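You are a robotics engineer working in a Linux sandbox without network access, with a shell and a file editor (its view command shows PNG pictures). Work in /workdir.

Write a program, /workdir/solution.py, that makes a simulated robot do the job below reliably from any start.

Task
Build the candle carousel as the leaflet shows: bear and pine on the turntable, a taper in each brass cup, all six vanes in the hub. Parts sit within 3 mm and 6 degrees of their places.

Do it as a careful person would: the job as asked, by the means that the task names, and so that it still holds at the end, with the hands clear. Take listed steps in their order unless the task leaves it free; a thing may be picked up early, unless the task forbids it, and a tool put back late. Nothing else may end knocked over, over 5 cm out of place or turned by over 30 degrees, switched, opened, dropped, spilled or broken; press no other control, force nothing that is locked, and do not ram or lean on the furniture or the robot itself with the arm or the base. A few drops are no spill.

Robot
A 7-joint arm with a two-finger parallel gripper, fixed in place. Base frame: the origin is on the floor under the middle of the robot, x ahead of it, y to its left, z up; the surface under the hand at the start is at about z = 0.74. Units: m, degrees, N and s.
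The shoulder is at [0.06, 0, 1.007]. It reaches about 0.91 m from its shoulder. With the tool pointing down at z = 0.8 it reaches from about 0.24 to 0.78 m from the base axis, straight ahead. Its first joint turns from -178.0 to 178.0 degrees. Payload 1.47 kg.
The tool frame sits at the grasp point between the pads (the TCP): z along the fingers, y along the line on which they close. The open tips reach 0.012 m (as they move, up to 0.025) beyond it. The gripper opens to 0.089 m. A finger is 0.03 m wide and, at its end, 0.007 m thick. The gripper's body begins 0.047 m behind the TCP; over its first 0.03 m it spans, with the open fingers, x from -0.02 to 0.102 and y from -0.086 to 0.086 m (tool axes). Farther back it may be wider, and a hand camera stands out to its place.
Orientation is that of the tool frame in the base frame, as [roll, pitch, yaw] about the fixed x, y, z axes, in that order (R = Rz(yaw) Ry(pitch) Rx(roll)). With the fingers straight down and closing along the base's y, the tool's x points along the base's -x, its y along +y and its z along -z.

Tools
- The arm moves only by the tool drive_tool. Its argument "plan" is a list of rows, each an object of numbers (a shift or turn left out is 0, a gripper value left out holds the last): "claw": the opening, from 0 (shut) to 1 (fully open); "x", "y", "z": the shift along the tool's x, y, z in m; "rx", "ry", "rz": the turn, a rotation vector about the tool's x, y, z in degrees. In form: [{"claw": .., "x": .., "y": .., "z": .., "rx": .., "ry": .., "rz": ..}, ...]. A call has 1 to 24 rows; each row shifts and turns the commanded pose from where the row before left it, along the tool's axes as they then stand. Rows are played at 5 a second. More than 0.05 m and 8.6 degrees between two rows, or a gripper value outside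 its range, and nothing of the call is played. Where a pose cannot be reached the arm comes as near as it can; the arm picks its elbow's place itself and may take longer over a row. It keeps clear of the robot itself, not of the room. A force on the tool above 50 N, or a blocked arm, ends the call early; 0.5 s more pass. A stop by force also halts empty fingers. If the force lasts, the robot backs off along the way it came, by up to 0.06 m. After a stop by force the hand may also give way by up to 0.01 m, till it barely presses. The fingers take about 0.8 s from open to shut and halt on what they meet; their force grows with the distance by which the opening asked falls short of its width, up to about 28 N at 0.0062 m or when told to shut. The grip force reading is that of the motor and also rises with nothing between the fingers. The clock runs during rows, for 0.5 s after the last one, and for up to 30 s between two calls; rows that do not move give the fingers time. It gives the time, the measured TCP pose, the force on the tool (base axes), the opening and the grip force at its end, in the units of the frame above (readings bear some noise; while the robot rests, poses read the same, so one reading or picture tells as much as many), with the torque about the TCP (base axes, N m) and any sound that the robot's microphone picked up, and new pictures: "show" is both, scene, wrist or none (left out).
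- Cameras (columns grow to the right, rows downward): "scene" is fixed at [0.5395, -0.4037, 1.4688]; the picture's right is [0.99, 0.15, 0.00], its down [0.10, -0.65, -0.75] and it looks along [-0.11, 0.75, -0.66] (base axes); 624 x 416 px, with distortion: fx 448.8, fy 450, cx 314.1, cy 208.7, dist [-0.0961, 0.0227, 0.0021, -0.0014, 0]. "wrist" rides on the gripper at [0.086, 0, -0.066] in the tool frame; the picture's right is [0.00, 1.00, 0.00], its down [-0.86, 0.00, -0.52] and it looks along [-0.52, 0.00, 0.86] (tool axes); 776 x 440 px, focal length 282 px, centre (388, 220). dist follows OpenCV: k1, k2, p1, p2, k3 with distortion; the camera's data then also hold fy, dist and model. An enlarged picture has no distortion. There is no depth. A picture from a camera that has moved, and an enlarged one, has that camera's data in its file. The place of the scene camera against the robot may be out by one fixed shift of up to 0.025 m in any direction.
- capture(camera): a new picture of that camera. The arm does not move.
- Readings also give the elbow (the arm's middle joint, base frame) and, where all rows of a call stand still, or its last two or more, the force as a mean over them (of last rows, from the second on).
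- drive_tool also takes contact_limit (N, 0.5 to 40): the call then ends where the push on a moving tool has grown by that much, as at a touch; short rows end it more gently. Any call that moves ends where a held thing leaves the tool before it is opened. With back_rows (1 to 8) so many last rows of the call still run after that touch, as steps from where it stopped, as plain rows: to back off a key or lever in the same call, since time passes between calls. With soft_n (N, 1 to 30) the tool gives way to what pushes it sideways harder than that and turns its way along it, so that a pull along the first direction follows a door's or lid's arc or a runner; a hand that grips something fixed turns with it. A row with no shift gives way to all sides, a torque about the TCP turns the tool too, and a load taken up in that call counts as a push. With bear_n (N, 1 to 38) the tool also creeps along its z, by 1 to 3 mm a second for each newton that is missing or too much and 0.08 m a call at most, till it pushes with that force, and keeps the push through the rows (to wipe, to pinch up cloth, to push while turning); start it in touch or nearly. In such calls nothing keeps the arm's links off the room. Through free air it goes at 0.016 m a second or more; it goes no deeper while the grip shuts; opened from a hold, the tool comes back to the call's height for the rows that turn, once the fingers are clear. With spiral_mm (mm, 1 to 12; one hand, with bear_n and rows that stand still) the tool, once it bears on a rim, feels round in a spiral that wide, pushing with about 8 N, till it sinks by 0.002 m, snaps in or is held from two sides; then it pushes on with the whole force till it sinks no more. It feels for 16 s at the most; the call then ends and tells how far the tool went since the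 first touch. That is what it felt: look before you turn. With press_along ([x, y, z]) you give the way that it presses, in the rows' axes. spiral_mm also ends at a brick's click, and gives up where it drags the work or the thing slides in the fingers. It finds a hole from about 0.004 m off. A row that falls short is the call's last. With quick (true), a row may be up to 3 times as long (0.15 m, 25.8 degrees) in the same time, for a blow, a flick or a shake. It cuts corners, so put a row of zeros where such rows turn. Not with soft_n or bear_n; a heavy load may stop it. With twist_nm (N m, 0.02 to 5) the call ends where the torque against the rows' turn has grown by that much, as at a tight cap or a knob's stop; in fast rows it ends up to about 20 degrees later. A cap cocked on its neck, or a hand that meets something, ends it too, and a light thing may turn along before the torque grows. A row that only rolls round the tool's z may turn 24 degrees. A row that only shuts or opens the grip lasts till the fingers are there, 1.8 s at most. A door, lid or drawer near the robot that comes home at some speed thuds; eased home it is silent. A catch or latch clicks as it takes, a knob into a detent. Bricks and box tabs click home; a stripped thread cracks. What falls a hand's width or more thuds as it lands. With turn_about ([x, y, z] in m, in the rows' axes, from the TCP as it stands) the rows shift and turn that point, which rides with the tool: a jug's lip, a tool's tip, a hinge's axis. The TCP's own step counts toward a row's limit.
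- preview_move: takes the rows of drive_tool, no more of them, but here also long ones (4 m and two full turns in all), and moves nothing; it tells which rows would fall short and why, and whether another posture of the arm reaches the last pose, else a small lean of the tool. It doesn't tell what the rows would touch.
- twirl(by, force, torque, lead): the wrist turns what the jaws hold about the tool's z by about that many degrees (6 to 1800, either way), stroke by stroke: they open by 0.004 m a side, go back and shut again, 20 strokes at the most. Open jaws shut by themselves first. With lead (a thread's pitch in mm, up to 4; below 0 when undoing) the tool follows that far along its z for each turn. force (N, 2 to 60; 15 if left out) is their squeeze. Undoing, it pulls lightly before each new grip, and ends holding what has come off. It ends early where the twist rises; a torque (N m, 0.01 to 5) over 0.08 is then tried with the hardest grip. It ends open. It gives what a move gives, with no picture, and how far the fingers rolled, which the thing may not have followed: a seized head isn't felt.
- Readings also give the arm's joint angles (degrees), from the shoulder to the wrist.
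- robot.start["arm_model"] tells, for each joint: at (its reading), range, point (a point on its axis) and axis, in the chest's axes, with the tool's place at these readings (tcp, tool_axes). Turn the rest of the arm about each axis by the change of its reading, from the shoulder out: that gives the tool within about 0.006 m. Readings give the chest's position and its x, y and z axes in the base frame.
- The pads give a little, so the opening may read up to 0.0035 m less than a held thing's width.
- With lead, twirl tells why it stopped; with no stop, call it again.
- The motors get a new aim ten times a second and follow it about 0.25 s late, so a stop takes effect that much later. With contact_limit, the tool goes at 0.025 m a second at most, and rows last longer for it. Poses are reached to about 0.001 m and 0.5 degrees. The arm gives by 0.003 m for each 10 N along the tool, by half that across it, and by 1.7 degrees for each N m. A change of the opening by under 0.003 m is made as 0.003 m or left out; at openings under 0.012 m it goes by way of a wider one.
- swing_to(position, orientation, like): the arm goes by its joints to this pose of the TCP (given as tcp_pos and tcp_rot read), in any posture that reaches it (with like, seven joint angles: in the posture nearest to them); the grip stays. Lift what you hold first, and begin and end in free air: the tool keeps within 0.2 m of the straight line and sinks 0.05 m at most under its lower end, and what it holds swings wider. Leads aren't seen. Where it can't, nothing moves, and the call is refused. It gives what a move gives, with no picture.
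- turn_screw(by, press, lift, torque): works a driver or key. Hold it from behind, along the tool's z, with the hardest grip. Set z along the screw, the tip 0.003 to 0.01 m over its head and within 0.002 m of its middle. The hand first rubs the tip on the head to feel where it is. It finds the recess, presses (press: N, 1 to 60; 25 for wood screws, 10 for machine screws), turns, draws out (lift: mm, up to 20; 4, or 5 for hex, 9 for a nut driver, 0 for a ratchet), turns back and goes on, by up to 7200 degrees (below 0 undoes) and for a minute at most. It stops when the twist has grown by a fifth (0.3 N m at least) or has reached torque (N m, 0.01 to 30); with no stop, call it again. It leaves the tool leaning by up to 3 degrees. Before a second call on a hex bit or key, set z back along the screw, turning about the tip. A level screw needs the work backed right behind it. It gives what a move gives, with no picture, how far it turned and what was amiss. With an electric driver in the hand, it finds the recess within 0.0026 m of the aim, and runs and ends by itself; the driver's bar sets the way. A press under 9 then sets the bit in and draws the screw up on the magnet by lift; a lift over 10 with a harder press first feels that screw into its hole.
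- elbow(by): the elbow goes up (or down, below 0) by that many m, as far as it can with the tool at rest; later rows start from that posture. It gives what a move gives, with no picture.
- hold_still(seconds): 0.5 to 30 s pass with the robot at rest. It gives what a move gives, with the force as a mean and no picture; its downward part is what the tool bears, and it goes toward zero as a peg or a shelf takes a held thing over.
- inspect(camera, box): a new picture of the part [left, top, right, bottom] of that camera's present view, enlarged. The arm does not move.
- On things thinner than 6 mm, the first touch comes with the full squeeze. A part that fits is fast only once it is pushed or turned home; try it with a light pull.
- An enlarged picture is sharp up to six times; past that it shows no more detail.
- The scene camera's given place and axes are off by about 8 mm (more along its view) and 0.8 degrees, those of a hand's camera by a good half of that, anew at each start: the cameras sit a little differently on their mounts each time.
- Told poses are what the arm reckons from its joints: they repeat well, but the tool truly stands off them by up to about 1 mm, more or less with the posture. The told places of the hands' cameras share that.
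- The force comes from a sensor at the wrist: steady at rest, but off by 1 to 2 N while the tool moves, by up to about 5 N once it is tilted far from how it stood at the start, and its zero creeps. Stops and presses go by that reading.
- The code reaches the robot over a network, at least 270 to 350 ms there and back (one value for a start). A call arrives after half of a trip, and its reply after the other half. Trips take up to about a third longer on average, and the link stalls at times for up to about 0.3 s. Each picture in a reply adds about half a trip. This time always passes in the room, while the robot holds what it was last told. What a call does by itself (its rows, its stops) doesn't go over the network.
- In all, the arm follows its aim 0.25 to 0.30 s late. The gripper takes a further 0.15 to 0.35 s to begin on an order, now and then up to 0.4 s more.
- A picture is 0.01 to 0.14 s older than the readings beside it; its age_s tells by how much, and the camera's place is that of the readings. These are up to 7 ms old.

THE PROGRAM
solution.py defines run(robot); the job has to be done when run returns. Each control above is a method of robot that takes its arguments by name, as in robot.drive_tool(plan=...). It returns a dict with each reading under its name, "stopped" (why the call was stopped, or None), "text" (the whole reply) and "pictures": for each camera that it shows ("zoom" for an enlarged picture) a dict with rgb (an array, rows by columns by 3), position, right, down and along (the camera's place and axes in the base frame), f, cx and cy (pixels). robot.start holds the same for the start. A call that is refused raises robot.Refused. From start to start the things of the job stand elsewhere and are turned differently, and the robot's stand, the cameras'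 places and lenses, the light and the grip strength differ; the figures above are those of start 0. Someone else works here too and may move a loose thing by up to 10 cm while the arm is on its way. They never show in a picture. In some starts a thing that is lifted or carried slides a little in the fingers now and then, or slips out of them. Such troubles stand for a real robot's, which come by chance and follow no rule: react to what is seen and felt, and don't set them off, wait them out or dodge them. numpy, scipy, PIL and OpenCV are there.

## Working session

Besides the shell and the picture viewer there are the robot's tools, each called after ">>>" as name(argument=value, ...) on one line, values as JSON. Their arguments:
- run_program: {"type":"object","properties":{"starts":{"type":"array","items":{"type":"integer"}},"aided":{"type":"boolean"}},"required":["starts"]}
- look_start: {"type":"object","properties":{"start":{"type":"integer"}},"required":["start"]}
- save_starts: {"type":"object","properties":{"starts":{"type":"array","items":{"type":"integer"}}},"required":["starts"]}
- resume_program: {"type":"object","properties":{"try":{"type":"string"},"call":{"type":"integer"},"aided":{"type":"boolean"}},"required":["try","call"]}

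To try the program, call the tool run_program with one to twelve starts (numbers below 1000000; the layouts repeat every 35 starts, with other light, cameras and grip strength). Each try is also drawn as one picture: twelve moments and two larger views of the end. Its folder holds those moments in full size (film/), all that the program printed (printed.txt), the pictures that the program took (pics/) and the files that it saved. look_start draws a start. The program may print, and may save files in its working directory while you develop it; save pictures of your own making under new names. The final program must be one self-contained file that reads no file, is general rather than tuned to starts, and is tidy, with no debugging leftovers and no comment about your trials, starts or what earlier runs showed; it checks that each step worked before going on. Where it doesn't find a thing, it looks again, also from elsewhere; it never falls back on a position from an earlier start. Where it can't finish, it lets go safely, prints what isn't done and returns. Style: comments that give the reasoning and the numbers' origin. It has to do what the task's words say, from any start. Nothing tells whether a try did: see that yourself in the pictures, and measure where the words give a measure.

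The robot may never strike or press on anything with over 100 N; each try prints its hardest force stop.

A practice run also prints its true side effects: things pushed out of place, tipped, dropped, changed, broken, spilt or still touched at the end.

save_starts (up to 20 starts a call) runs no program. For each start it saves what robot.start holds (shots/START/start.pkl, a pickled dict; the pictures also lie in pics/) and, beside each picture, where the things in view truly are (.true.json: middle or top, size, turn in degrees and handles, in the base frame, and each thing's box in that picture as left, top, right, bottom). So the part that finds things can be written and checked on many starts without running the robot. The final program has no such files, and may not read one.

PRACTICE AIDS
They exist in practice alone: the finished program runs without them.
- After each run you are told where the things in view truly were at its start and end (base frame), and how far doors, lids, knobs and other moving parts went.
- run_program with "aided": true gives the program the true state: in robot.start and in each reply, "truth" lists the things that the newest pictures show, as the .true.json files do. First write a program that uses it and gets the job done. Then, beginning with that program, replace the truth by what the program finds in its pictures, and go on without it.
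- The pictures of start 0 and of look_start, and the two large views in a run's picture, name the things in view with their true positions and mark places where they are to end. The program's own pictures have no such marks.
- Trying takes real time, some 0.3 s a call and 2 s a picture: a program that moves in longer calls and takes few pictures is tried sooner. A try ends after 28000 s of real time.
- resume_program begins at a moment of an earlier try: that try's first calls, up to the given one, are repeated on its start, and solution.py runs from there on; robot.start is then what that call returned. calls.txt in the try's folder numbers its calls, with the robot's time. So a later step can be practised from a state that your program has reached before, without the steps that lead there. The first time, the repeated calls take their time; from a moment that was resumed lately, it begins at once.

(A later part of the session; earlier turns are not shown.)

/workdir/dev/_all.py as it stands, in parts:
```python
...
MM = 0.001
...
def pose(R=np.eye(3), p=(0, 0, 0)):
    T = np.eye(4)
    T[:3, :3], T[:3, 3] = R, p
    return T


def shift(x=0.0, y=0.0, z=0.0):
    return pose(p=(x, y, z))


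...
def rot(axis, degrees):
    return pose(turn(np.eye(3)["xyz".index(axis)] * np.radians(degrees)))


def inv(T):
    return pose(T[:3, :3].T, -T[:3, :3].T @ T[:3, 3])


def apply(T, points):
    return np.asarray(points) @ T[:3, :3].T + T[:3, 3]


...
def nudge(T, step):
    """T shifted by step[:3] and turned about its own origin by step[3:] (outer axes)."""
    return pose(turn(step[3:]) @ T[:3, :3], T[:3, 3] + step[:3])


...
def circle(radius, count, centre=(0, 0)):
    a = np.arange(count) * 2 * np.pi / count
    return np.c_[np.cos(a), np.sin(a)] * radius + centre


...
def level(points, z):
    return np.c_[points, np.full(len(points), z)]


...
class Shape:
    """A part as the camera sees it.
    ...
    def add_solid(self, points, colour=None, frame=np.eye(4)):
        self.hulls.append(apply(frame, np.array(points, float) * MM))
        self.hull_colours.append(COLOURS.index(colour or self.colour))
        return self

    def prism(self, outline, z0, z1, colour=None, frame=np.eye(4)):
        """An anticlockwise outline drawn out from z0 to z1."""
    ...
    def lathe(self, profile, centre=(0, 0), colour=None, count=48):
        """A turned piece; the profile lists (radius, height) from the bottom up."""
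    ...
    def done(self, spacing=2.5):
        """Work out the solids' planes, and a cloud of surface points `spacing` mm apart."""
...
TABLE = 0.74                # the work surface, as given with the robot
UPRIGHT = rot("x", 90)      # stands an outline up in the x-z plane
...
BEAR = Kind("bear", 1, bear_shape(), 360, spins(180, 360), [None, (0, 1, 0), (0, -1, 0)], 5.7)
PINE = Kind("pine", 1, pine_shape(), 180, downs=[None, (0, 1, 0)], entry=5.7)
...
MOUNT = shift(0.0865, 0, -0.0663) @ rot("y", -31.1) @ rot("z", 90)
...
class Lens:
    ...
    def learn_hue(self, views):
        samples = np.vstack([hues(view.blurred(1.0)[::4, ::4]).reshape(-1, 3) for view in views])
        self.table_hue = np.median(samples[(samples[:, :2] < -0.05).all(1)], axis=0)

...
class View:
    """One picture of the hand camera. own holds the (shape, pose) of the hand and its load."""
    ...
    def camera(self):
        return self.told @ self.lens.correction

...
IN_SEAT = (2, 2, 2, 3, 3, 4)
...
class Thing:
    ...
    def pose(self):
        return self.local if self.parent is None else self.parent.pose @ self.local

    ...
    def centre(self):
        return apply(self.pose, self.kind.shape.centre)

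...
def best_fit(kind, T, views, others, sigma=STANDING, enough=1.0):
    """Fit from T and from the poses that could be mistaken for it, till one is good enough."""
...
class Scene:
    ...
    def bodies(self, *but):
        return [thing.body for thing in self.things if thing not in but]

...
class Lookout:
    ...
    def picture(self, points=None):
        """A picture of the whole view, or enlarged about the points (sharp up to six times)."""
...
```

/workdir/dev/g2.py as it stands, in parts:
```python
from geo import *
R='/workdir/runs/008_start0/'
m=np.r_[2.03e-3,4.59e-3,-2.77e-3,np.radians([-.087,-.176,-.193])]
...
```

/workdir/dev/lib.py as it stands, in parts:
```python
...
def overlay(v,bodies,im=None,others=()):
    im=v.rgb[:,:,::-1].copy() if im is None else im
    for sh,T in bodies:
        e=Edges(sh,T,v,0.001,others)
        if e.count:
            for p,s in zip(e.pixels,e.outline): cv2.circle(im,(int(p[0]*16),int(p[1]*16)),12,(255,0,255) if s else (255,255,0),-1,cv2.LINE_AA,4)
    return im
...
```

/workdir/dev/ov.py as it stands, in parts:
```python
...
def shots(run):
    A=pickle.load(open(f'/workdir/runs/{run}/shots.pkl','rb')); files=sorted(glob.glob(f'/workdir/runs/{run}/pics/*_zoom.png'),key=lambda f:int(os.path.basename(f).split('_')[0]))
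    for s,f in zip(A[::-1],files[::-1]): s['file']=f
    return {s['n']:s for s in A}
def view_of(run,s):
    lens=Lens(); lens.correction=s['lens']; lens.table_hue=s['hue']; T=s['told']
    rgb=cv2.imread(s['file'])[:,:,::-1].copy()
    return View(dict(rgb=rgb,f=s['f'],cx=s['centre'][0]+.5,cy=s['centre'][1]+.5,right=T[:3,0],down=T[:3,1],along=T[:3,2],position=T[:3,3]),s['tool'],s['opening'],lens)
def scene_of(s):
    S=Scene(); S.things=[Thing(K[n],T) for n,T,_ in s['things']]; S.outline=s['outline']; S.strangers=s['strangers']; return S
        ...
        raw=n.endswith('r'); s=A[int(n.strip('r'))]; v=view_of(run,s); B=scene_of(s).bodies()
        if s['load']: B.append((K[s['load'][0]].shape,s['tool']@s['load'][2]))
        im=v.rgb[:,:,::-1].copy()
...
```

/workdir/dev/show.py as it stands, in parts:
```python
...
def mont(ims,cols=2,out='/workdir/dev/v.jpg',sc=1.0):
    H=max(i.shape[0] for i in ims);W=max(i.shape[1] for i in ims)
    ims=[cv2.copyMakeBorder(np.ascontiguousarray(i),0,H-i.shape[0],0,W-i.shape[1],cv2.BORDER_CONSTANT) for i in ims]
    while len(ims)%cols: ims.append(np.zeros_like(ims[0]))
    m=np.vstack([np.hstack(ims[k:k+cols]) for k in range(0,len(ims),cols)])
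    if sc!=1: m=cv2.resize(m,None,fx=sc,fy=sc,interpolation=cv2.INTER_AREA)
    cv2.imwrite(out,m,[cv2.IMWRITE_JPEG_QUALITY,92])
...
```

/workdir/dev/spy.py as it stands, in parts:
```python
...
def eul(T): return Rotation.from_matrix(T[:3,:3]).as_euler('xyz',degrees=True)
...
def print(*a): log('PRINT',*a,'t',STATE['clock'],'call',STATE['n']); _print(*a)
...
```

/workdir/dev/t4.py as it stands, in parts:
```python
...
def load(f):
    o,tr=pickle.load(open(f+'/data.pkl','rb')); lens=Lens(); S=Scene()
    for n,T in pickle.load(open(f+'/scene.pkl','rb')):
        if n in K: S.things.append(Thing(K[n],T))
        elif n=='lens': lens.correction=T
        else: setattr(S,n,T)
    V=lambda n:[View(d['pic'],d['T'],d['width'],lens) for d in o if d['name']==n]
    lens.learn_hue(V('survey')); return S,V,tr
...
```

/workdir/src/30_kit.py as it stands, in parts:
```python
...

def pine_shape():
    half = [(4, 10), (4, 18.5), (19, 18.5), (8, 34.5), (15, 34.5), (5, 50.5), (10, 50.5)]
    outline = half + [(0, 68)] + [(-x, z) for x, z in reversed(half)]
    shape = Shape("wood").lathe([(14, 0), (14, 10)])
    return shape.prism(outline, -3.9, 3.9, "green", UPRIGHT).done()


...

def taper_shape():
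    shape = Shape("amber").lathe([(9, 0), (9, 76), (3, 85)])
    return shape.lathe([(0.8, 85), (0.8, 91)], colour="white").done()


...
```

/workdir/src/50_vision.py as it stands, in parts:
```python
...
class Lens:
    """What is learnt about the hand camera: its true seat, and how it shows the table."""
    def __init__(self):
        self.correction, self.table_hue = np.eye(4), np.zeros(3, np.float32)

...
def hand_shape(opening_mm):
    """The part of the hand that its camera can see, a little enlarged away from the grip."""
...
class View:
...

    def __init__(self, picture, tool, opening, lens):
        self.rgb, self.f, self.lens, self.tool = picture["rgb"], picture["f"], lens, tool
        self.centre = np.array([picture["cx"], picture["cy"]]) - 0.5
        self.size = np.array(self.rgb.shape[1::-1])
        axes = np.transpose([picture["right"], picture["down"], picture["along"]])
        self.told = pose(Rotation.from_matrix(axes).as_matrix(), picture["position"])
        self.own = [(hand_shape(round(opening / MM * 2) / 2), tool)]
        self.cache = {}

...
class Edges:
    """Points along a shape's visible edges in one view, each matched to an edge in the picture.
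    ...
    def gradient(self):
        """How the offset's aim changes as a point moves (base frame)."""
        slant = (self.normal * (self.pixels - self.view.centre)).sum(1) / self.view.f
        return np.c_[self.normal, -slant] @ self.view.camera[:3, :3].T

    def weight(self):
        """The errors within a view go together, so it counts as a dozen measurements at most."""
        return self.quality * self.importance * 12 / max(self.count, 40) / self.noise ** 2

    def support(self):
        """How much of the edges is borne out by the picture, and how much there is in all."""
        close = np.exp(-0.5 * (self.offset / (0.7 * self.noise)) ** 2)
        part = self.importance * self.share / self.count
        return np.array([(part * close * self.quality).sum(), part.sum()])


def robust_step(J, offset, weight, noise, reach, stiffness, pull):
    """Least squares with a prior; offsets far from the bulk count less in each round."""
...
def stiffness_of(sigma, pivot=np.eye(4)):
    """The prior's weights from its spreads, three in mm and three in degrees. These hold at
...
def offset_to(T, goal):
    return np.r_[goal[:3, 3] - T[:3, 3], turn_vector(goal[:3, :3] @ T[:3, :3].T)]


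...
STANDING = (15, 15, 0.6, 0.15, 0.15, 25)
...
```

View /workdir/dev/v.jpg

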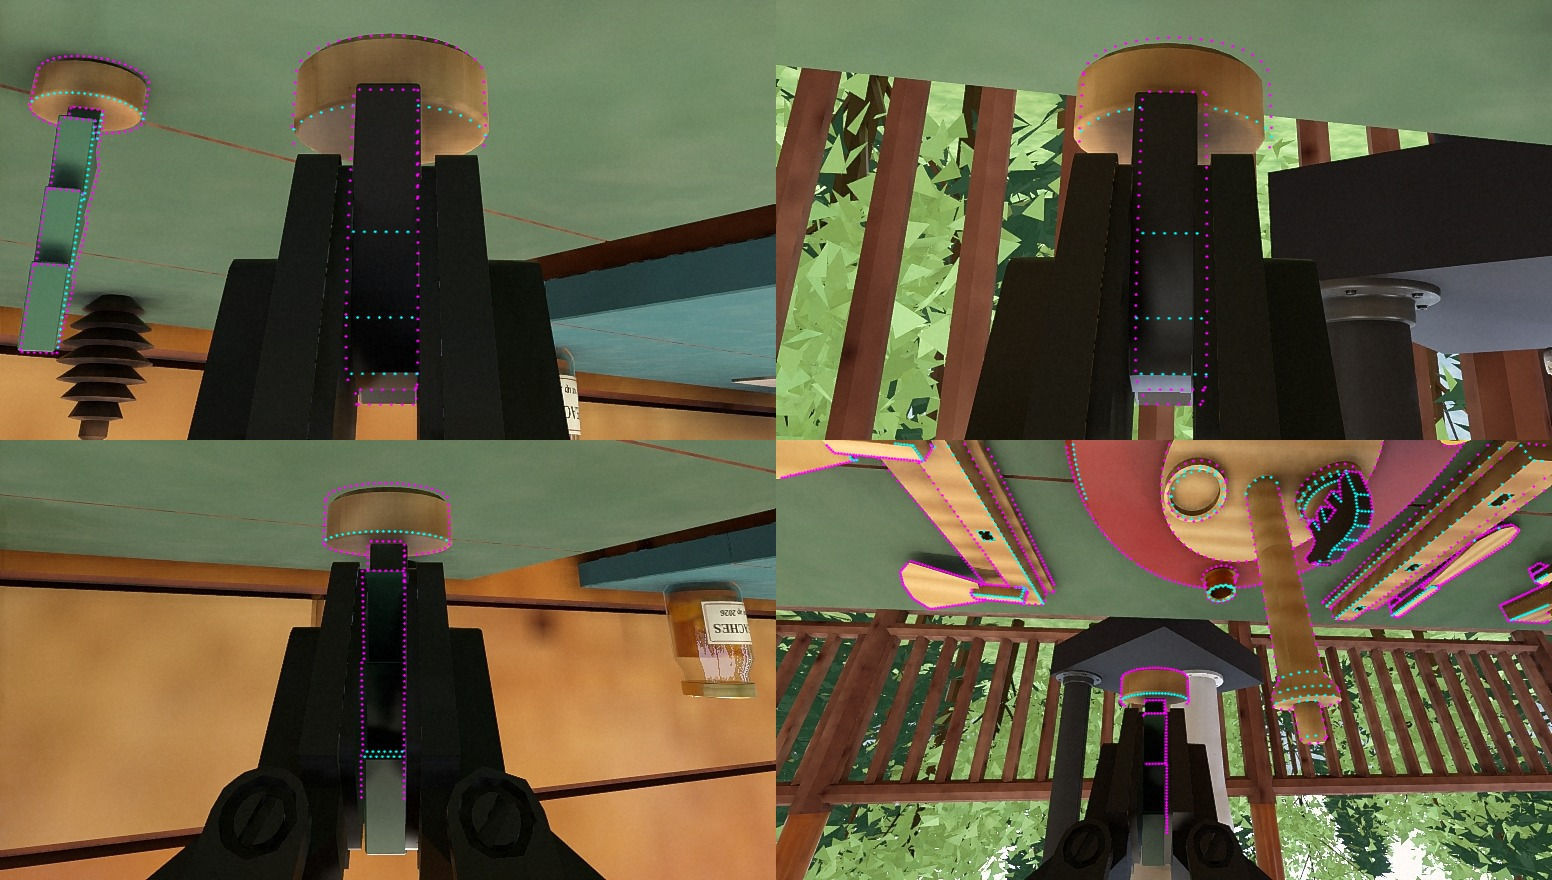

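```bash
cd /workdir/dev && python3 -c "
from ov import *
A=shots('016_start2')
M0=None
for n,s in A.items():
    M=inv(s['tool'])@s['told']
    if M0 is None: M0=M; print(M.round(5).tolist())
    D=M@inv(M0)
    if n<170: print(n,(D[:3,3]*1e3).round(2).tolist(),eul(D).round(2).tolist(), s['load'] and s['load'][0])
" | awk 'NR==1||NR>14'; grep -n '#10[5-9] \|#11[0-3] ' ../runs/016_start2/log.txt | cut -c1-220; cat ../runs/016_start2/pics/133_zoom.json
```

```text
[[0.00035, -0.85612, -0.51677, 0.08707], [1.0, 0.00082, -0.00068, -0.00063], [0.001, -0.51677, 0.85612, -0.06581], [0.0, 0.0, 0.0, 1.0]]
31 [-0.83, 1.24, -0.52] [-0.13, 0.04, -0.13] None
37 [-1.25, 0.21, -0.86] [-0.06, -0.06, -0.04] None
38 [-1.24, 0.2, -0.96] [-0.06, -0.07, -0.04] None
43 [-1.11, 0.47, 0.08] [-0.03, -0.02, -0.01] None
44 [-1.13, 0.46, -0.02] [-0.02, -0.02, -0.01] None
48 [-0.06, 1.0, -0.7] [-0.0, 0.03, 0.0] None
53 [-0.08, 0.54, -0.28] [-0.02, 0.05, 0.02] turntable
57 [0.13, 1.21, -0.42] [-0.09, 0.09, -0.02] turntable
58 [0.13, 1.22, -0.42] [-0.09, 0.09, -0.02] turntable
60 [-0.05, 1.29, -0.2] [-0.09, 0.07, -0.05] turntable
69 [0.05, 1.49, -0.21] [-0.01, 0.06, -0.04] None
72 [-0.1, 0.92, -0.22] [-0.17, 0.06, -0.05] None
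73 [0.03, 1.05, -0.41] [-0.19, 0.05, -0.05] None
75 [0.55, 1.97, -1.1] [-0.23, -0.04, -0.5] None
76 [1.37, 2.03, -0.91] [-0.22, -0.02, -0.49] None
80 [-0.98, 1.38, -0.22] [-0.08, -0.01, 0.05] None
85 [-0.7, 1.38, -0.08] [-0.11, -0.03, 0.03] bear
94 [-0.55, -0.34, -0.52] [-0.09, -0.09, -0.03] None
95 [-0.46, -0.46, -0.42] [-0.11, -0.1, -0.04] None
97 [-0.57, 0.51, -0.7] [0.07, 0.01, -0.04] None
98 [-0.78, 0.64, -0.83] [0.07, 0.03, -0.08] None
100 [-0.75, -0.34, -0.06] [0.02, -0.1, 0.03] None
104 [-0.5, -0.04, -0.57] [-0.01, -0.04, -0.04] None
109 [-0.41, -0.08, -0.33] [-0.01, -0.01, -0.07] bear
113 [-0.73, 0.1, -0.35] [0.0, -0.06, -0.06] bear
114 [-0.71, 0.17, -0.47] [0.0, -0.06, -0.05] bear
116 [-0.92, 0.06, -0.82] [-0.01, -0.08, -0.02] bear
118 [-0.85, -0.06, -0.51] [-0.09, -0.02, -0.09] bear
120 [-0.88, 0.2, -0.91] [-0.03, 0.03, -0.03] bear
126 [-0.77, -0.48, -0.64] [-0.01, -0.03, -0.06] None
130 [0.32, 0.7, -0.45] [0.03, 0.03, -0.09] None
131 [0.24, 0.66, -0.57] [0.02, 0.03, -0.07] None
135 [-0.34, 0.1, -0.68] [-0.01, 0.05, -0.04] None
136 [-0.34, 0.11, -0.76] [-0.02, 0.06, -0.05] None
140 [-1.16, 0.6, -0.72] [-0.05, -0.08, 0.0] None
145 [-0.43, -0.15, -0.52] [-0.01, -0.05, 0.04] None
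146 [-0.34, -0.08, -0.6] [-0.01, -0.04, 0.05] None
148 [-1.46, 0.56, -0.84] [-0.11, -0.08, -0.14] None
149 [-1.5, 0.66, -0.63] [-0.1, -0.08, -0.17] None
153 [-0.98, 1.67, -0.17] [-0.17, 0.0, 0.01] None
158 [-0.68, 1.63, -0.46] [-0.18, -0.01, 0.01] pine
161 [-0.72, -0.15, -0.81] [0.0, -0.03, -0.06] pine
162 [-0.56, -0.17, -0.71] [-0.01, -0.04, -0.08] pine
164 [-0.45, -0.04, -0.84] [-0.02, -0.01, -0.01] pine
166 [-0.49, -0.08, -0.18] [-0.03, -0.0, -0.02] pine
163:      #105 drive t208.3 n2 [0.0234, 0.582, 0.8255] [179.9, 29.8, 59.4] w0.0164 F[-0.2, -0.2, -0.4] q[86, 56, 3, 55, 12, 95, 27] ''
164:      #106 drive t211.4 n11 [0.0118, 0.5624, 0.7867] [179.9, 29.8, 59.4] w0.0164 F[-0.1, 0.0, -0.7] q[87, 53, 3, 67, 12, 86, 26] ''
165:      #107 drive t213.3 n2 [0.0119, 0.5624, 0.7867] [179.9, 29.8, 59.4] w0.008 F[-0.5, 0.0, -0.7] q[87, 53, 3, 67, 12, 86, 26] ''
166:      #108 drive t216.3 n10 [0.0115, 0.5623, 0.8262] [179.9, 29.8, 59.4] w0.008 F[-0.4, -0.3, -0.6] q[87, 50, 4, 66, 12, 90, 28] ''
167:      #109 inspect [248, 216, 509, 365]
171:      #110 swing t218.9 n0 [0.014, 0.5329, 1.0419] [179.9, 29.7, 59.4] w0.008 F[0.2, 0.3, -0.4] q[85, 41, 6, 46, 12, 118, 34] ''
172:      #111 swing t221.1 n0 [0.4078, 0.3128, 1.0422] [179.2, 26.8, 43.7] w0.008 F[-0.4, 0.4, -0.6] q[42, 23, 1, 73, -2, 111, -1] ''
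173:      #112 swing t222.3 n0 [0.4071, 0.3141, 0.992] [179.2, 26.8, 43.8] w0.008 F[-0.2, 0.3, -0.8] q[42, 22, 1, 82, -2, 102, -1] ''
175:      #113 inspect [0, 0, 776, 440]
{"position": [0.0657, 0.6558, 0.8405], "right": [0.8617, -0.5075, 0.0], "down": [-0.2466, -0.4186, 0.874], "along": [-0.4436, -0.7531, -0.4859], "f": 832.1, "cx": 416.1, "cy": 11.8, "age_s": 0.026}
```

```bash
cd /workdir/dev && python3 -c "
from ov import *
Ms=[]
for k in range(35):
    s=pickle.load(open(f'/workdir/shots/{k}/start.pkl','rb')); p=s['pictures']['wrist']
    T=pose(Rotation.from_euler('xyz',s['tcp_rot'],degrees=True).as_matrix(),s['tcp_pos']); C=pose(np.transpose([p['right'],p['down'],p['along']]),p['position'])
    D=inv(T)@C@inv(MOUNT); Ms.append(np.r_[D[:3,3]*1e3,eul(D),p['f']])
Ms=np.array(Ms); np.set_printoptions(precision=2); print(Ms.mean(0),Ms.std(0),Ms.min(0),Ms.max(0),sep='\n')
A=shots('016_start2'); D=np.array([np.r_[(M:=inv(s['tool'])@s['told']@inv(MOUNT))[:3,3]*1e3,eul(M)] for s in A.values()]); print(D.mean(0),D.std(0))
ims=[]
for n,box in ((85,(280,20,500,170)),(158,(300,20,480,143)),(73,None),(76,None),(80,None),(104,None)):
    s=A[n]; v=view_of('016_start2',s); im=v.rgb[:,:,::-1].copy()
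    if box: im=cv2.resize(im[box[1]:box[3],box[0]:box[2]],(776,440),interpolation=cv2.INTER_CUBIC)
    else:
        B=scene_of(s).bodies()
        for b in B: overlay(v,[b],im,[x for x in B if x is not b])
    ims.append(im)
mont(ims,2,'v.jpg')
"
```

```text
[ -0.06   0.01  -0.03  -0.    -0.04  -0.02 281.8 ]
[0.47 0.47 0.16 0.05 0.06 0.06 0.  ]
[ -0.75  -0.96  -0.37  -0.09  -0.16  -0.16 281.8 ]
[  0.75   0.94   0.35   0.09   0.06   0.09 281.8 ]
[-0.12 -0.25  0.02  0.03 -0.04 -0.04] [0.56 0.73 0.39 0.09 0.08 0.11]
```

View /workdir/dev/v.jpg

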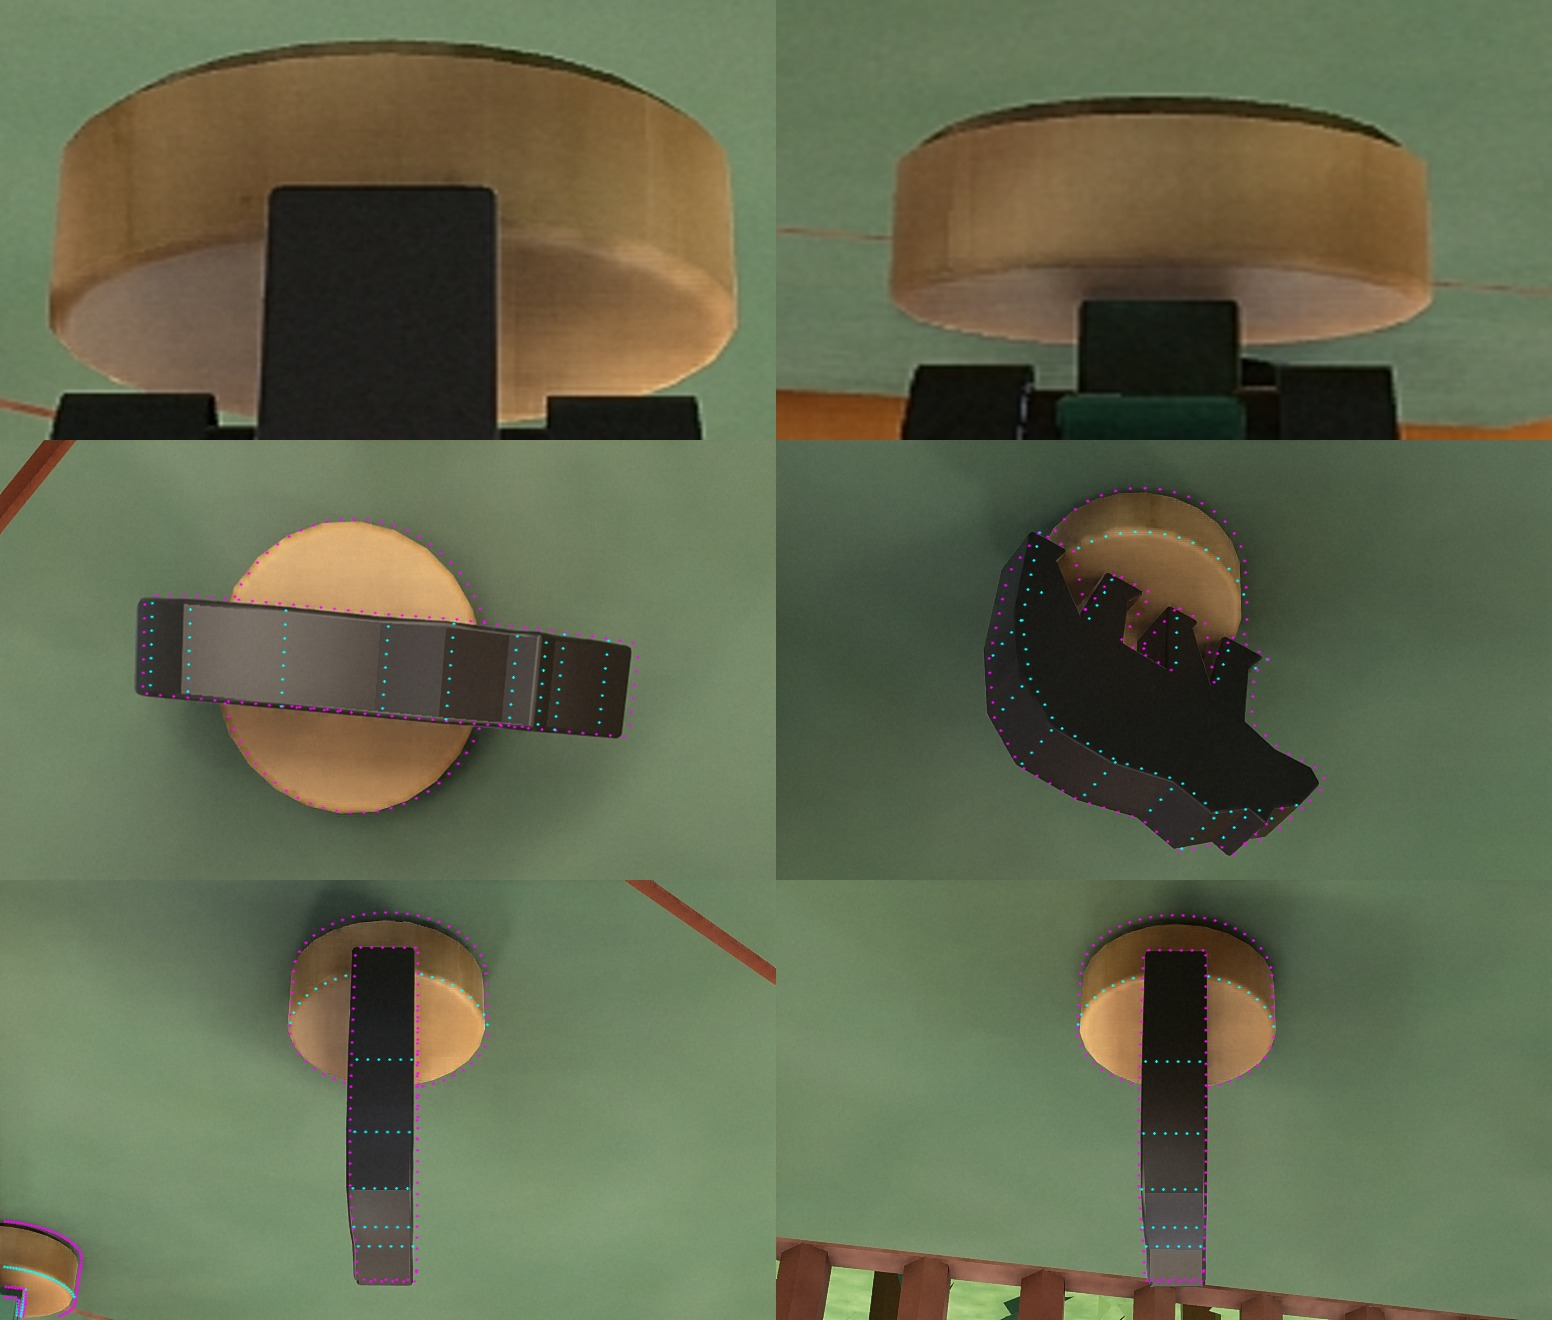

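```bash
cd /workdir/dev && cat > refine.py <<'E'
from ov import *
def locate(shape,T,edges):
    """edge index and fraction for each sample"""
    own=apply(inv(T),edges.points); a,b=shape.edges[:,:3],shape.edges[:,3:6]; d=b-a
    t=np.clip(((own[:,None]-a)*d).sum(2)/np.maximum((d*d).sum(1),1e-14),0,1)
    e=np.linalg.norm(a+t[...,None]*d-own[:,None],axis=2).argmin(1)
    return e,t[np.arange(len(e)),e]
def edges_of(factory,p):
    s=factory(p); return np.vstack(s.rows)
def refine(factory,p0,sets,sig=1.5,reaches=(2,2,1.5,1.5,1,1,.8,.8),quiet=False):
    """sets: list of [T, views, others, sigma]"""
    p=np.array(p0,float); n=len(p); priors=[s[0].copy() for s in sets]
    for reach in reaches:
        shape=factory(p).done(0); E0=shape.edges
        dE=np.array([(edges_of(factory,p+np.eye(n)[k]*.01)[:,:6]-E0[:,:6])/.01 for k in range(n)])
        J=[];off=[];w=[];noise=[];sup=[]
        for i,(T,views,others,sigma) in enumerate(sets):
            for v in views:
                ed=Edges(shape,T,v,reach*MM,others,400)
                if ed.count<6: continue
                e,t=locate(shape,T,ed); G=ed.gradient()
                dp=dE[:,e,:3]*(1-t)[:,None]+dE[:,e,3:]*t[:,None]
                Jp=np.einsum('kij,ij->ik',dp@T[:3,:3].T,G)
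                Jt=np.zeros((ed.count,6*len(sets))); Jt[:,6*i:6*i+6]=np.c_[G,np.cross(ed.points-T[:3,3],G)]
                J.append(np.c_[Jp,Jt]); off.append(ed.offset); w.append(ed.weight()*8); noise.append(np.full(ed.count,ed.noise)); s=ed.support(); sup.append(s[0]/s[1])
        from scipy.linalg import block_diag
        K=block_diag(np.diag(np.ones(n)/np.square(sig)),*[stiffness_of(s[3]) for s in sets])
        pull=np.concatenate([np.array(p0)-p]+[offset_to(s[0],P) for s,P in zip(sets,priors)])
        step=robust_step(np.vstack(J),np.concatenate(off),np.concatenate(w),np.concatenate(noise),reach*MM,K,pull)
        p+=step[:n]
        for i,s in enumerate(sets): s[0]=nudge(s[0],step[n+6*i:n+6*i+6])
    if not quiet: print('support',np.round(sup,2).tolist())
    return p
def dataset(run,A,name,ns,sigma=STANDING,near=None):
    s=A[ns[-1]]; c=[T for n,T,_ in s['things'] if n==name]
    T=c[0] if near is None else min(c,key=lambda T:np.linalg.norm(T[:2,3]-near))
    return [T.copy(),[view_of(run,A[n]) for n in ns],[(K[n].shape,X) for n,X,_ in s['things'] if X is not T],sigma]
def old_views(name,run='008_start0'):
    lens=Lens(); lens.correction=nudge(np.eye(4),np.r_[np.array([2.03,4.59,-2.77])*MM,np.radians([-.087,-.176,-.193])])
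    D=pickle.load(open(f'/workdir/runs/{run}/{name}.pkl','rb')); return D,lens
E
cd /workdir && python3 - <<'E'
s=open('src/50_vision.py').read()
s=s.replace('''    def __init__(self, picture, tool, opening, lens):
        self.rgb, self.f, self.lens, self.tool = picture["rgb"], picture["f"], lens, tool
''','''    def __init__(self, picture, opening, lens):
        self.rgb, self.f, self.lens = picture["rgb"], picture["f"], lens
''')
s=s.replace('''        self.own = [(hand_shape(round(opening / MM * 2) / 2), tool)]
''','''        self.tool = self.told @ inv(MOUNT)
        self.own = [(hand_shape(round(opening / MM * 2) / 2), self.tool)]
''')
open('src/50_vision.py','w').write(s)
s=open('dev/ov.py').read()
s=s.replace("position=T[:3,3]),s['tool'],s['opening'],lens)","position=T[:3,3]),s['opening'],lens)").replace("s['tool']@s['load'][2]","v.tool@s['load'][2]")
open('dev/ov.py','w').write(s)
E
ls runs/008_start0/*.pkl; cd dev; python3 -c "
from refine import *
D,l=old_views(os.path.basename(sorted(glob.glob('/workdir/runs/008_start0/*.pkl'))[0])[:-4]); print(type(D),len(D)); print(D.keys() if isinstance(D,dict) else D[0].keys())
"
```

```text
runs/008_start0/base_0.pkl
runs/008_start0/base_1.pkl
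runs/008_start0/base_2.pkl
runs/008_start0/base_3.pkl
runs/008_start0/base_4.pkl
runs/008_start0/base_5.pkl
runs/008_start0/base_6.pkl
runs/008_start0/bear_0.pkl
runs/008_start0/bear_1.pkl
runs/008_start0/bear_6.pkl
runs/008_start0/cup_0.pkl
runs/008_start0/cup_2.pkl
runs/008_start0/cup_5.pkl
runs/008_start0/hub_0.pkl
runs/008_start0/hub_1.pkl
runs/008_start0/hub_2.pkl
runs/008_start0/hub_3.pkl
runs/008_start0/hub_4.pkl
runs/008_start0/hub_5.pkl
runs/008_start0/hub_6.pkl
runs/008_start0/pin_0.pkl
runs/008_start0/pin_2.pkl
runs/008_start0/pin_5.pkl
runs/008_start0/pine_0.pkl
runs/008_start0/pine_1.pkl
runs/008_start0/pine_2.pkl
runs/008_start0/pine_5.pkl
runs/008_start0/pine_6.pkl
runs/008_start0/survey0.pkl
runs/008_start0/survey1.pkl
runs/008_start0/survey2.pkl
runs/008_start0/survey3.pkl
runs/008_start0/survey4.pkl
runs/008_start0/taper_0.pkl
runs/008_start0/taper_1.pkl
runs/008_start0/taper_2.pkl
runs/008_start0/taper_5.pkl
runs/008_start0/taper_6.pkl
runs/008_start0/turntable_0.pkl
runs/008_start0/turntable_1.pkl
runs/008_start0/turntable_2.pkl
runs/008_start0/turntable_6.pkl
runs/008_start0/vh_0.pkl
runs/008_start0/vh_2.pkl
runs/008_start0/vh_3.pkl
runs/008_start0/vh_5.pkl
runs/008_start0/vh_6.pkl
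runs/008_start0/vl2_0.pkl
runs/008_start0/vl2_2.pkl
runs/008_start0/vl2_3.pkl
runs/008_start0/vl2_5.pkl
runs/008_start0/vl2_6.pkl
runs/008_start0/vl_0.pkl
runs/008_start0/vl_1.pkl
runs/008_start0/vl_2.pkl
runs/008_start0/vl_5.pkl
runs/008_start0/vl_6.pkl
<class 'dict'> 5
dict_keys(['pic', 'T', 'q', 'width', 'truth'])
```

```bash
cd /workdir/dev && cat >> refine.py <<'E'
LENS0=Lens(); LENS0.correction=nudge(np.eye(4),np.r_[np.array([2.03,4.59,-2.77])*MM,np.radians([-.087,-.176,-.193])])
def old(name):
    D=[pickle.load(open(f,'rb')) for f in sorted(glob.glob(f'/workdir/runs/008_start0/{name}_?.pkl'))]
    return [View(d['pic'],d['width'],LENS0) for d in D],D[0]['truth']
LENS0.learn_hue([View((d:=pickle.load(open(f'/workdir/runs/008_start0/survey{k}.pkl','rb')))['pic'],d['width'],LENS0) for k in range(5)])
def oldset(name,kind,tname):
    V,tr=old(name); c=np.mean([v.camera[:3,3]+v.camera[:3,:3]@np.r_[(v.size/2-v.centre)/v.f,1]*.17 for v in V],0)
    t=min([t for t in tr if tname in t['name']],key=lambda t:np.linalg.norm(t['centre'][:2]-c[:2]))
    T=shift(*t['centre'][:2],TABLE)@rot('z',t['yaw'])@shift(*-kind.shape.centre[:2])
    F=best_fit(kind,T,V,[]); print(name,F.support); return [F.pose,V,[],STANDING]
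E
cat > r1.py <<'E'
from refine import *
run='016_start2'; A=shots(run)
BO=[(-18.5, 10), (-13.4, 10), (-10.4, 22.2), (-7, 10), (-1.3, 10), (-5.5, 22.6),
               (2.8, 23.2), (2.8, 10), (7.4, 10), (8.9, 22.2), (12, 10), (18.3, 10),
               (15.5, 14.2), (14.6, 25.2), (19.4, 27.6), (25.7, 27.4), (26.5, 29.6),
               (23.1, 34.7), (18.9, 37.8), (17.2, 40.5), (14.7, 40), (9.1, 44), (3.6, 41.7),
               (-5, 43.3), (-13.1, 42.3), (-17.1, 36.9), (-19.1, 27.9)]
def bear(p):
    return Shape('wood').lathe([(p[0],p[1]),(p[0],p[2])]).prism(p[4:].reshape(-1,2),-p[3],p[3],'black',UPRIGHT)
sets=[dataset(run,A,'bear',[73,76,80]),dataset(run,A,'bear',[95,98,100,104]),dataset(run,A,'bear',[131,136,140],IN_SEAT),oldset('bear',BEAR,'bear')]
p=refine(bear,np.r_[14,1.8,10,4,np.ravel(BO)],sets)
np.set_printoptions(precision=2); print(p[:4],p[4:].reshape(-1,2).round(1).tolist())
sh=bear(p).done(0); ims=[overlay(v,[(sh,s[0])],None,s[2]) for s in sets for v in s[1]]
def pine(p):
    half=p[5:].reshape(-1,2); o=np.r_[half,[(0,p[4])],half[::-1]*(-1,1)]
    return Shape('wood').lathe([(p[0],p[1]),(p[0],p[2])]).prism(o,-p[3],p[3],'green',UPRIGHT)
sets=[dataset(run,A,'pine',[146,149,153]),oldset('pine',PINE,'pine')]
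p=refine(pine,np.r_[14,1.8,10,3.9,68,np.ravel([(4, 10), (4, 18.5), (19, 18.5), (8, 34.5), (15, 34.5), (5, 50.5), (10, 50.5)])],sets); print(p)
sh=pine(p).done(0); ims2=[overlay(v,[(sh,s[0])],None,s[2]) for s in sets for v in s[1]]
mont([im[:,168:608] for im in [ims[1],ims[2],ims[4],ims[7],ims[10],ims[11],ims2[1],ims2[2],ims2[4]]],3,'v.jpg')
E
python3 r1.py
```

```text
bear 0.6361974830893399
support [0.82, 0.74, 0.55, 0.67, 0.52, 0.56, 0.7, 0.85, 0.5, 0.62, 0.87, 0.53, 0.74]
[13.98  1.42  9.43  3.93] [[-18.7, 10.1], [-14.2, 10.1], [-11.2, 22.1], [-7.4, 9.9], [-2.0, 10.3], [-5.0, 22.4], [2.1, 23.0], [2.3, 10.2], [6.6, 10.1], [8.7, 22.0], [11.4, 10.2], [18.0, 9.9], [15.3, 14.1], [14.4, 25.2], [19.3, 27.6], [25.0, 27.7], [26.5, 29.7], [23.3, 34.8], [17.9, 38.1], [17.3, 41.2], [14.7, 39.9], [9.1, 44.5], [3.6, 41.8], [-5.2, 43.3], [-13.0, 42.4], [-17.6, 36.7], [-19.1, 27.7]]
pine 0.592246422672396
support [0.82, 0.74, 0.76, 0.64, 0.75, 0.63, 0.73, 0.68]
[13.94  1.64  9.83  3.89 67.73  3.77 10.55  3.93 18.58 18.84 18.38  7.86 34.56 14.86 34.43  4.85 50.45  9.85 50.57]
```

View /workdir/dev/v.jpg

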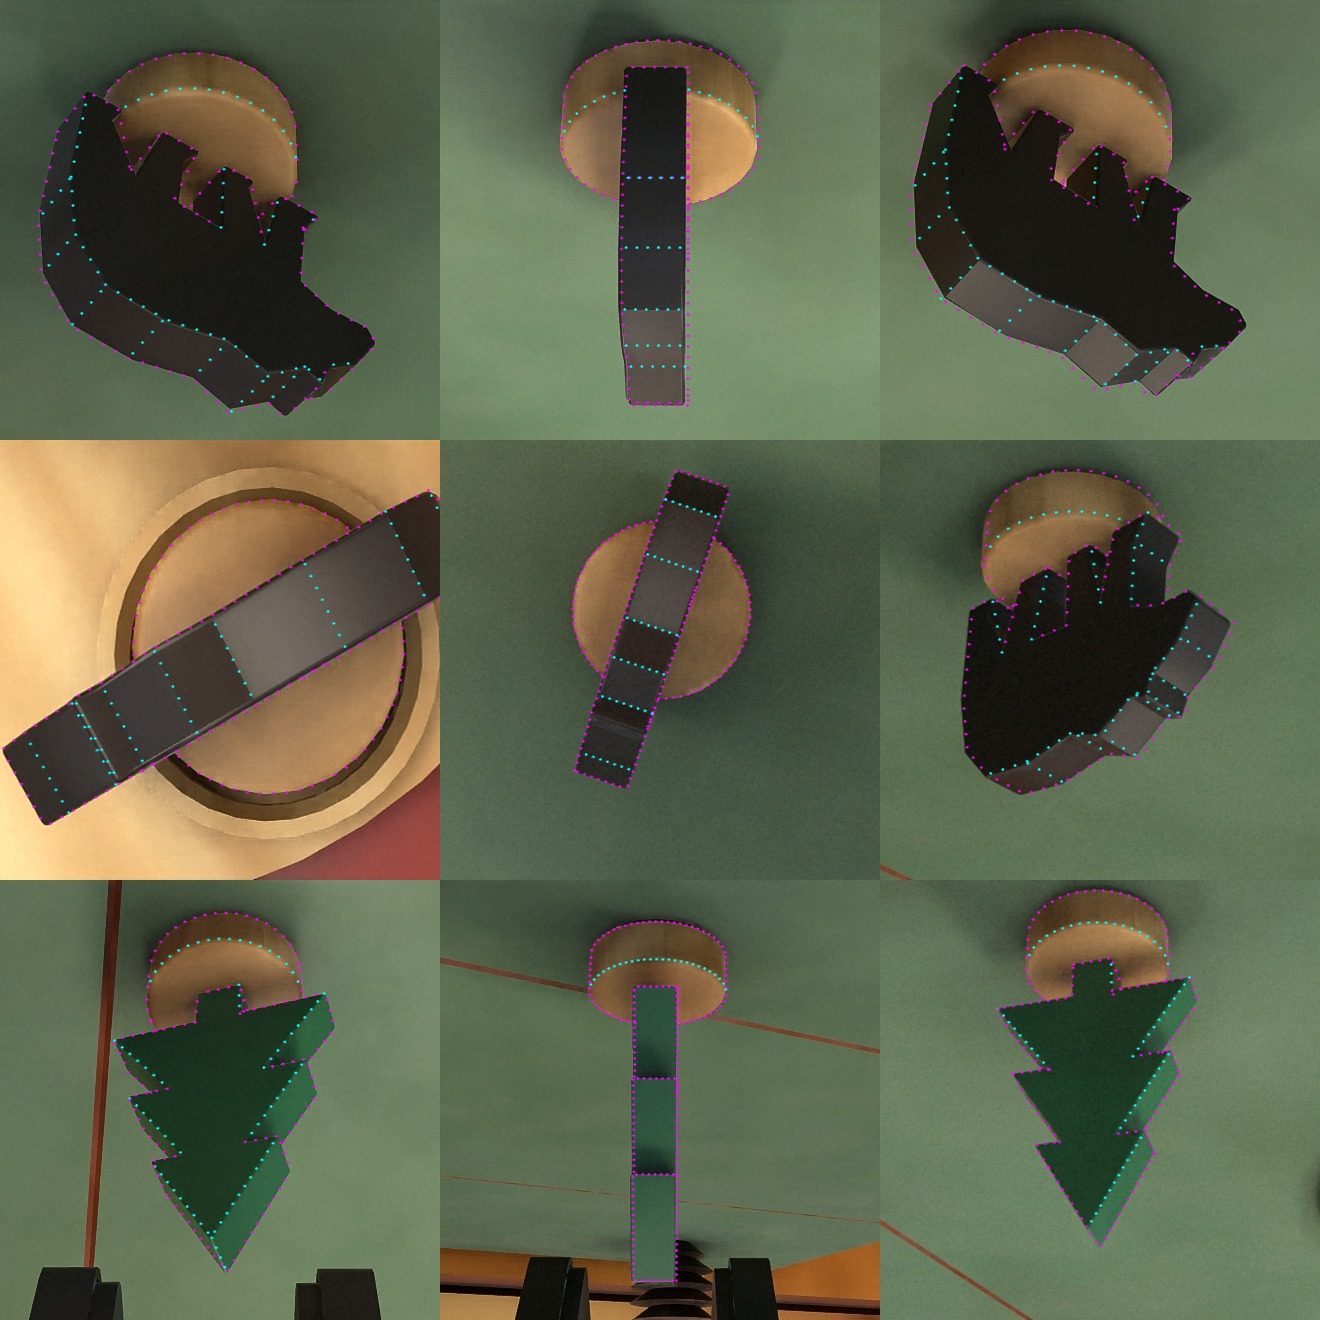

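```bash
cd /workdir && python3 - <<'E'
s=open('src/30_kit.py').read()
a=s.index('def pine_shape'); b=s.index('def taper_shape')
s=s[:a]+'''def figure_shape(outline, colour):
    """A flat figure on a round foot. The foot's chamfer lies in the shade and shows no edge."""
    shape = Shape("wood").lathe([(14, 1.6), (14, 9.8)])
    shape.add_solid(np.r_[level(circle(12.5, 16), 0), level(circle(14, 16), 1.6)])
    return shape.prism(outline, -3.9, 3.9, colour, UPRIGHT).done()


def pine_shape():
    half = [(3.9, 10), (3.9, 18.5), (18.9, 18.5), (7.9, 34.5), (14.9, 34.5), (4.9, 50.5), (9.9, 50.5)]
    return figure_shape(half + [(0, 67.8)] + [(-x, z) for x, z in reversed(half)], "green")


def bear_shape():
    return figure_shape([
        (-18.7, 10), (-14.2, 10), (-11.2, 22.1), (-7.4, 10), (-2, 10), (-5, 22.4), (2.1, 23),
        (2.3, 10), (6.6, 10), (8.7, 22), (11.4, 10), (18, 10), (15.3, 14.1), (14.4, 25.2),
        (19.3, 27.6), (25, 27.7), (26.5, 29.7), (23.3, 34.8), (17.9, 38.1), (17.3, 41.2),
        (14.7, 39.9), (9.1, 44.5), (3.6, 41.8), (-5.2, 43.3), (-13, 42.4), (-17.6, 36.7),
        (-19.1, 27.7)], "black")


'''+s[b:]
open('src/30_kit.py','w').write(s)
E
cd dev && cat > r2.py <<'E'
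from refine import *
from scipy.linalg import block_diag
def bundle(sets,lens,reaches=(2,1.5,1,1,.8,.8)):
    for s in sets:
        for v in s[2]: v.lens=lens
    for reach in reaches:
        J=[];off=[];w=[];noise=[];sup=[]
        for i,(shape,T,views,others) in enumerate(sets):
            for v in views:
                ed=Edges(shape,T,v,reach*MM,others,400)
                if ed.count<6: continue
                G,cam=ed.gradient(),v.camera; seen=G@cam[:3,:3]
                Jt=np.zeros((ed.count,6*len(sets))); Jt[:,6*i:6*i+6]=np.c_[G,np.cross(ed.points-T[:3,3],G)]
                J.append(np.c_[-seen,-np.cross(apply(inv(cam),ed.points),seen),Jt]); off.append(ed.offset); w.append(ed.weight()*4); noise.append(np.full(ed.count,ed.noise)); x=ed.support(); sup.append(x[0]/x[1])
        Kk=block_diag(stiffness_of((6,6,6,1,1,1)),*[stiffness_of((15,15,2,.3,.3,25)) for s in sets])
        step=robust_step(np.vstack(J),np.concatenate(off),np.concatenate(w),np.concatenate(noise),reach*MM,Kk,np.zeros(len(Kk)))
        lens.correction=lens.correction@nudge(np.eye(4),step[:6])
        for i,s in enumerate(sets): s[1]=nudge(s[1],step[6+6*i:12+6*i])
    print(np.round(sup,2).tolist())
if __name__=='__main__':
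    run='016_start2'; A=shots(run); np.set_printoptions(precision=2)
    def ds(name,ns): d=dataset(run,A,name,ns); return [K[name].shape,d[0],d[1],d[2]]
    sets=[ds('bear',[73,76,80]),ds('bear',[95,98,100,104]),ds('pine',[146,149,153]),ds('turntable',[38,44,48]),ds('base',[25,27,29,31,37])]
    lens=sets[0][2][0].lens; print(lens.correction[:3,3]*1e3,eul(lens.correction))
    bundle(sets,lens,(.8,)); lens.correction=A[80]['lens']; bundle(sets,lens); print(lens.correction[:3,3]*1e3,eul(lens.correction),[round(s[1][2,3]*1e3,1) for s in sets])
    for C in (A[80]['lens'],lens.correction): print('TCP+10 seen from true camera',apply(inv(MOUNT@C),(0,0,.02))*1e3)
    # per-view residual shift
    for shape,T,views,others in sets[:4]:
        for v in views:
            e=Edges(shape,T,v,1.5*MM,others); N=e.normal; w=e.quality*e.outline; d=np.linalg.lstsq(N*w[:,None],e.offset*w,rcond=None)[0]; print(d*1e3,end=' ')
        print()
E
python3 r2.py
```

```text
[ 2.37 -2.76 13.17] [-0.06  0.34 -0.28]
[0.84, 0.73, 0.44, 0.81, 0.47, 0.36, 0.57, 0.89, 0.75, 0.56, 0.78, 0.74, 0.67, 0.77, 0.74, 0.59, 0.64]
[0.84, 0.74, 0.79, 0.71, 0.58, 0.59, 0.64, 0.89, 0.73, 0.85, 0.77, 0.75, 0.78, 0.78, 0.73, 0.58, 0.61]
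[ 2.89 -2.26 13.23] [ 0.04  0.23 -0.24] [np.float64(739.9), np.float64(740.3), np.float64(739.8), np.float64(740.6), np.float64(739.7)]
TCP+10 seen from true camera [ -3.15  32.13 105.42]
TCP+10 seen from true camera [ -3.45  31.81 105.31]
[ 0.01 -0.04] [-0.01 -0.05] [-0.05  0.08] 
[-0.17  0.09] [0.26 0.1 ] [ 0.08 -0.03] [ 0.13 -0.05] 
[ 0.03 -0.01] [ 0.26 -0.14] [ 0.   -0.02] 
[-0.03 -0.07] [0.03 0.1 ] [-0.09 -0.07] 
```

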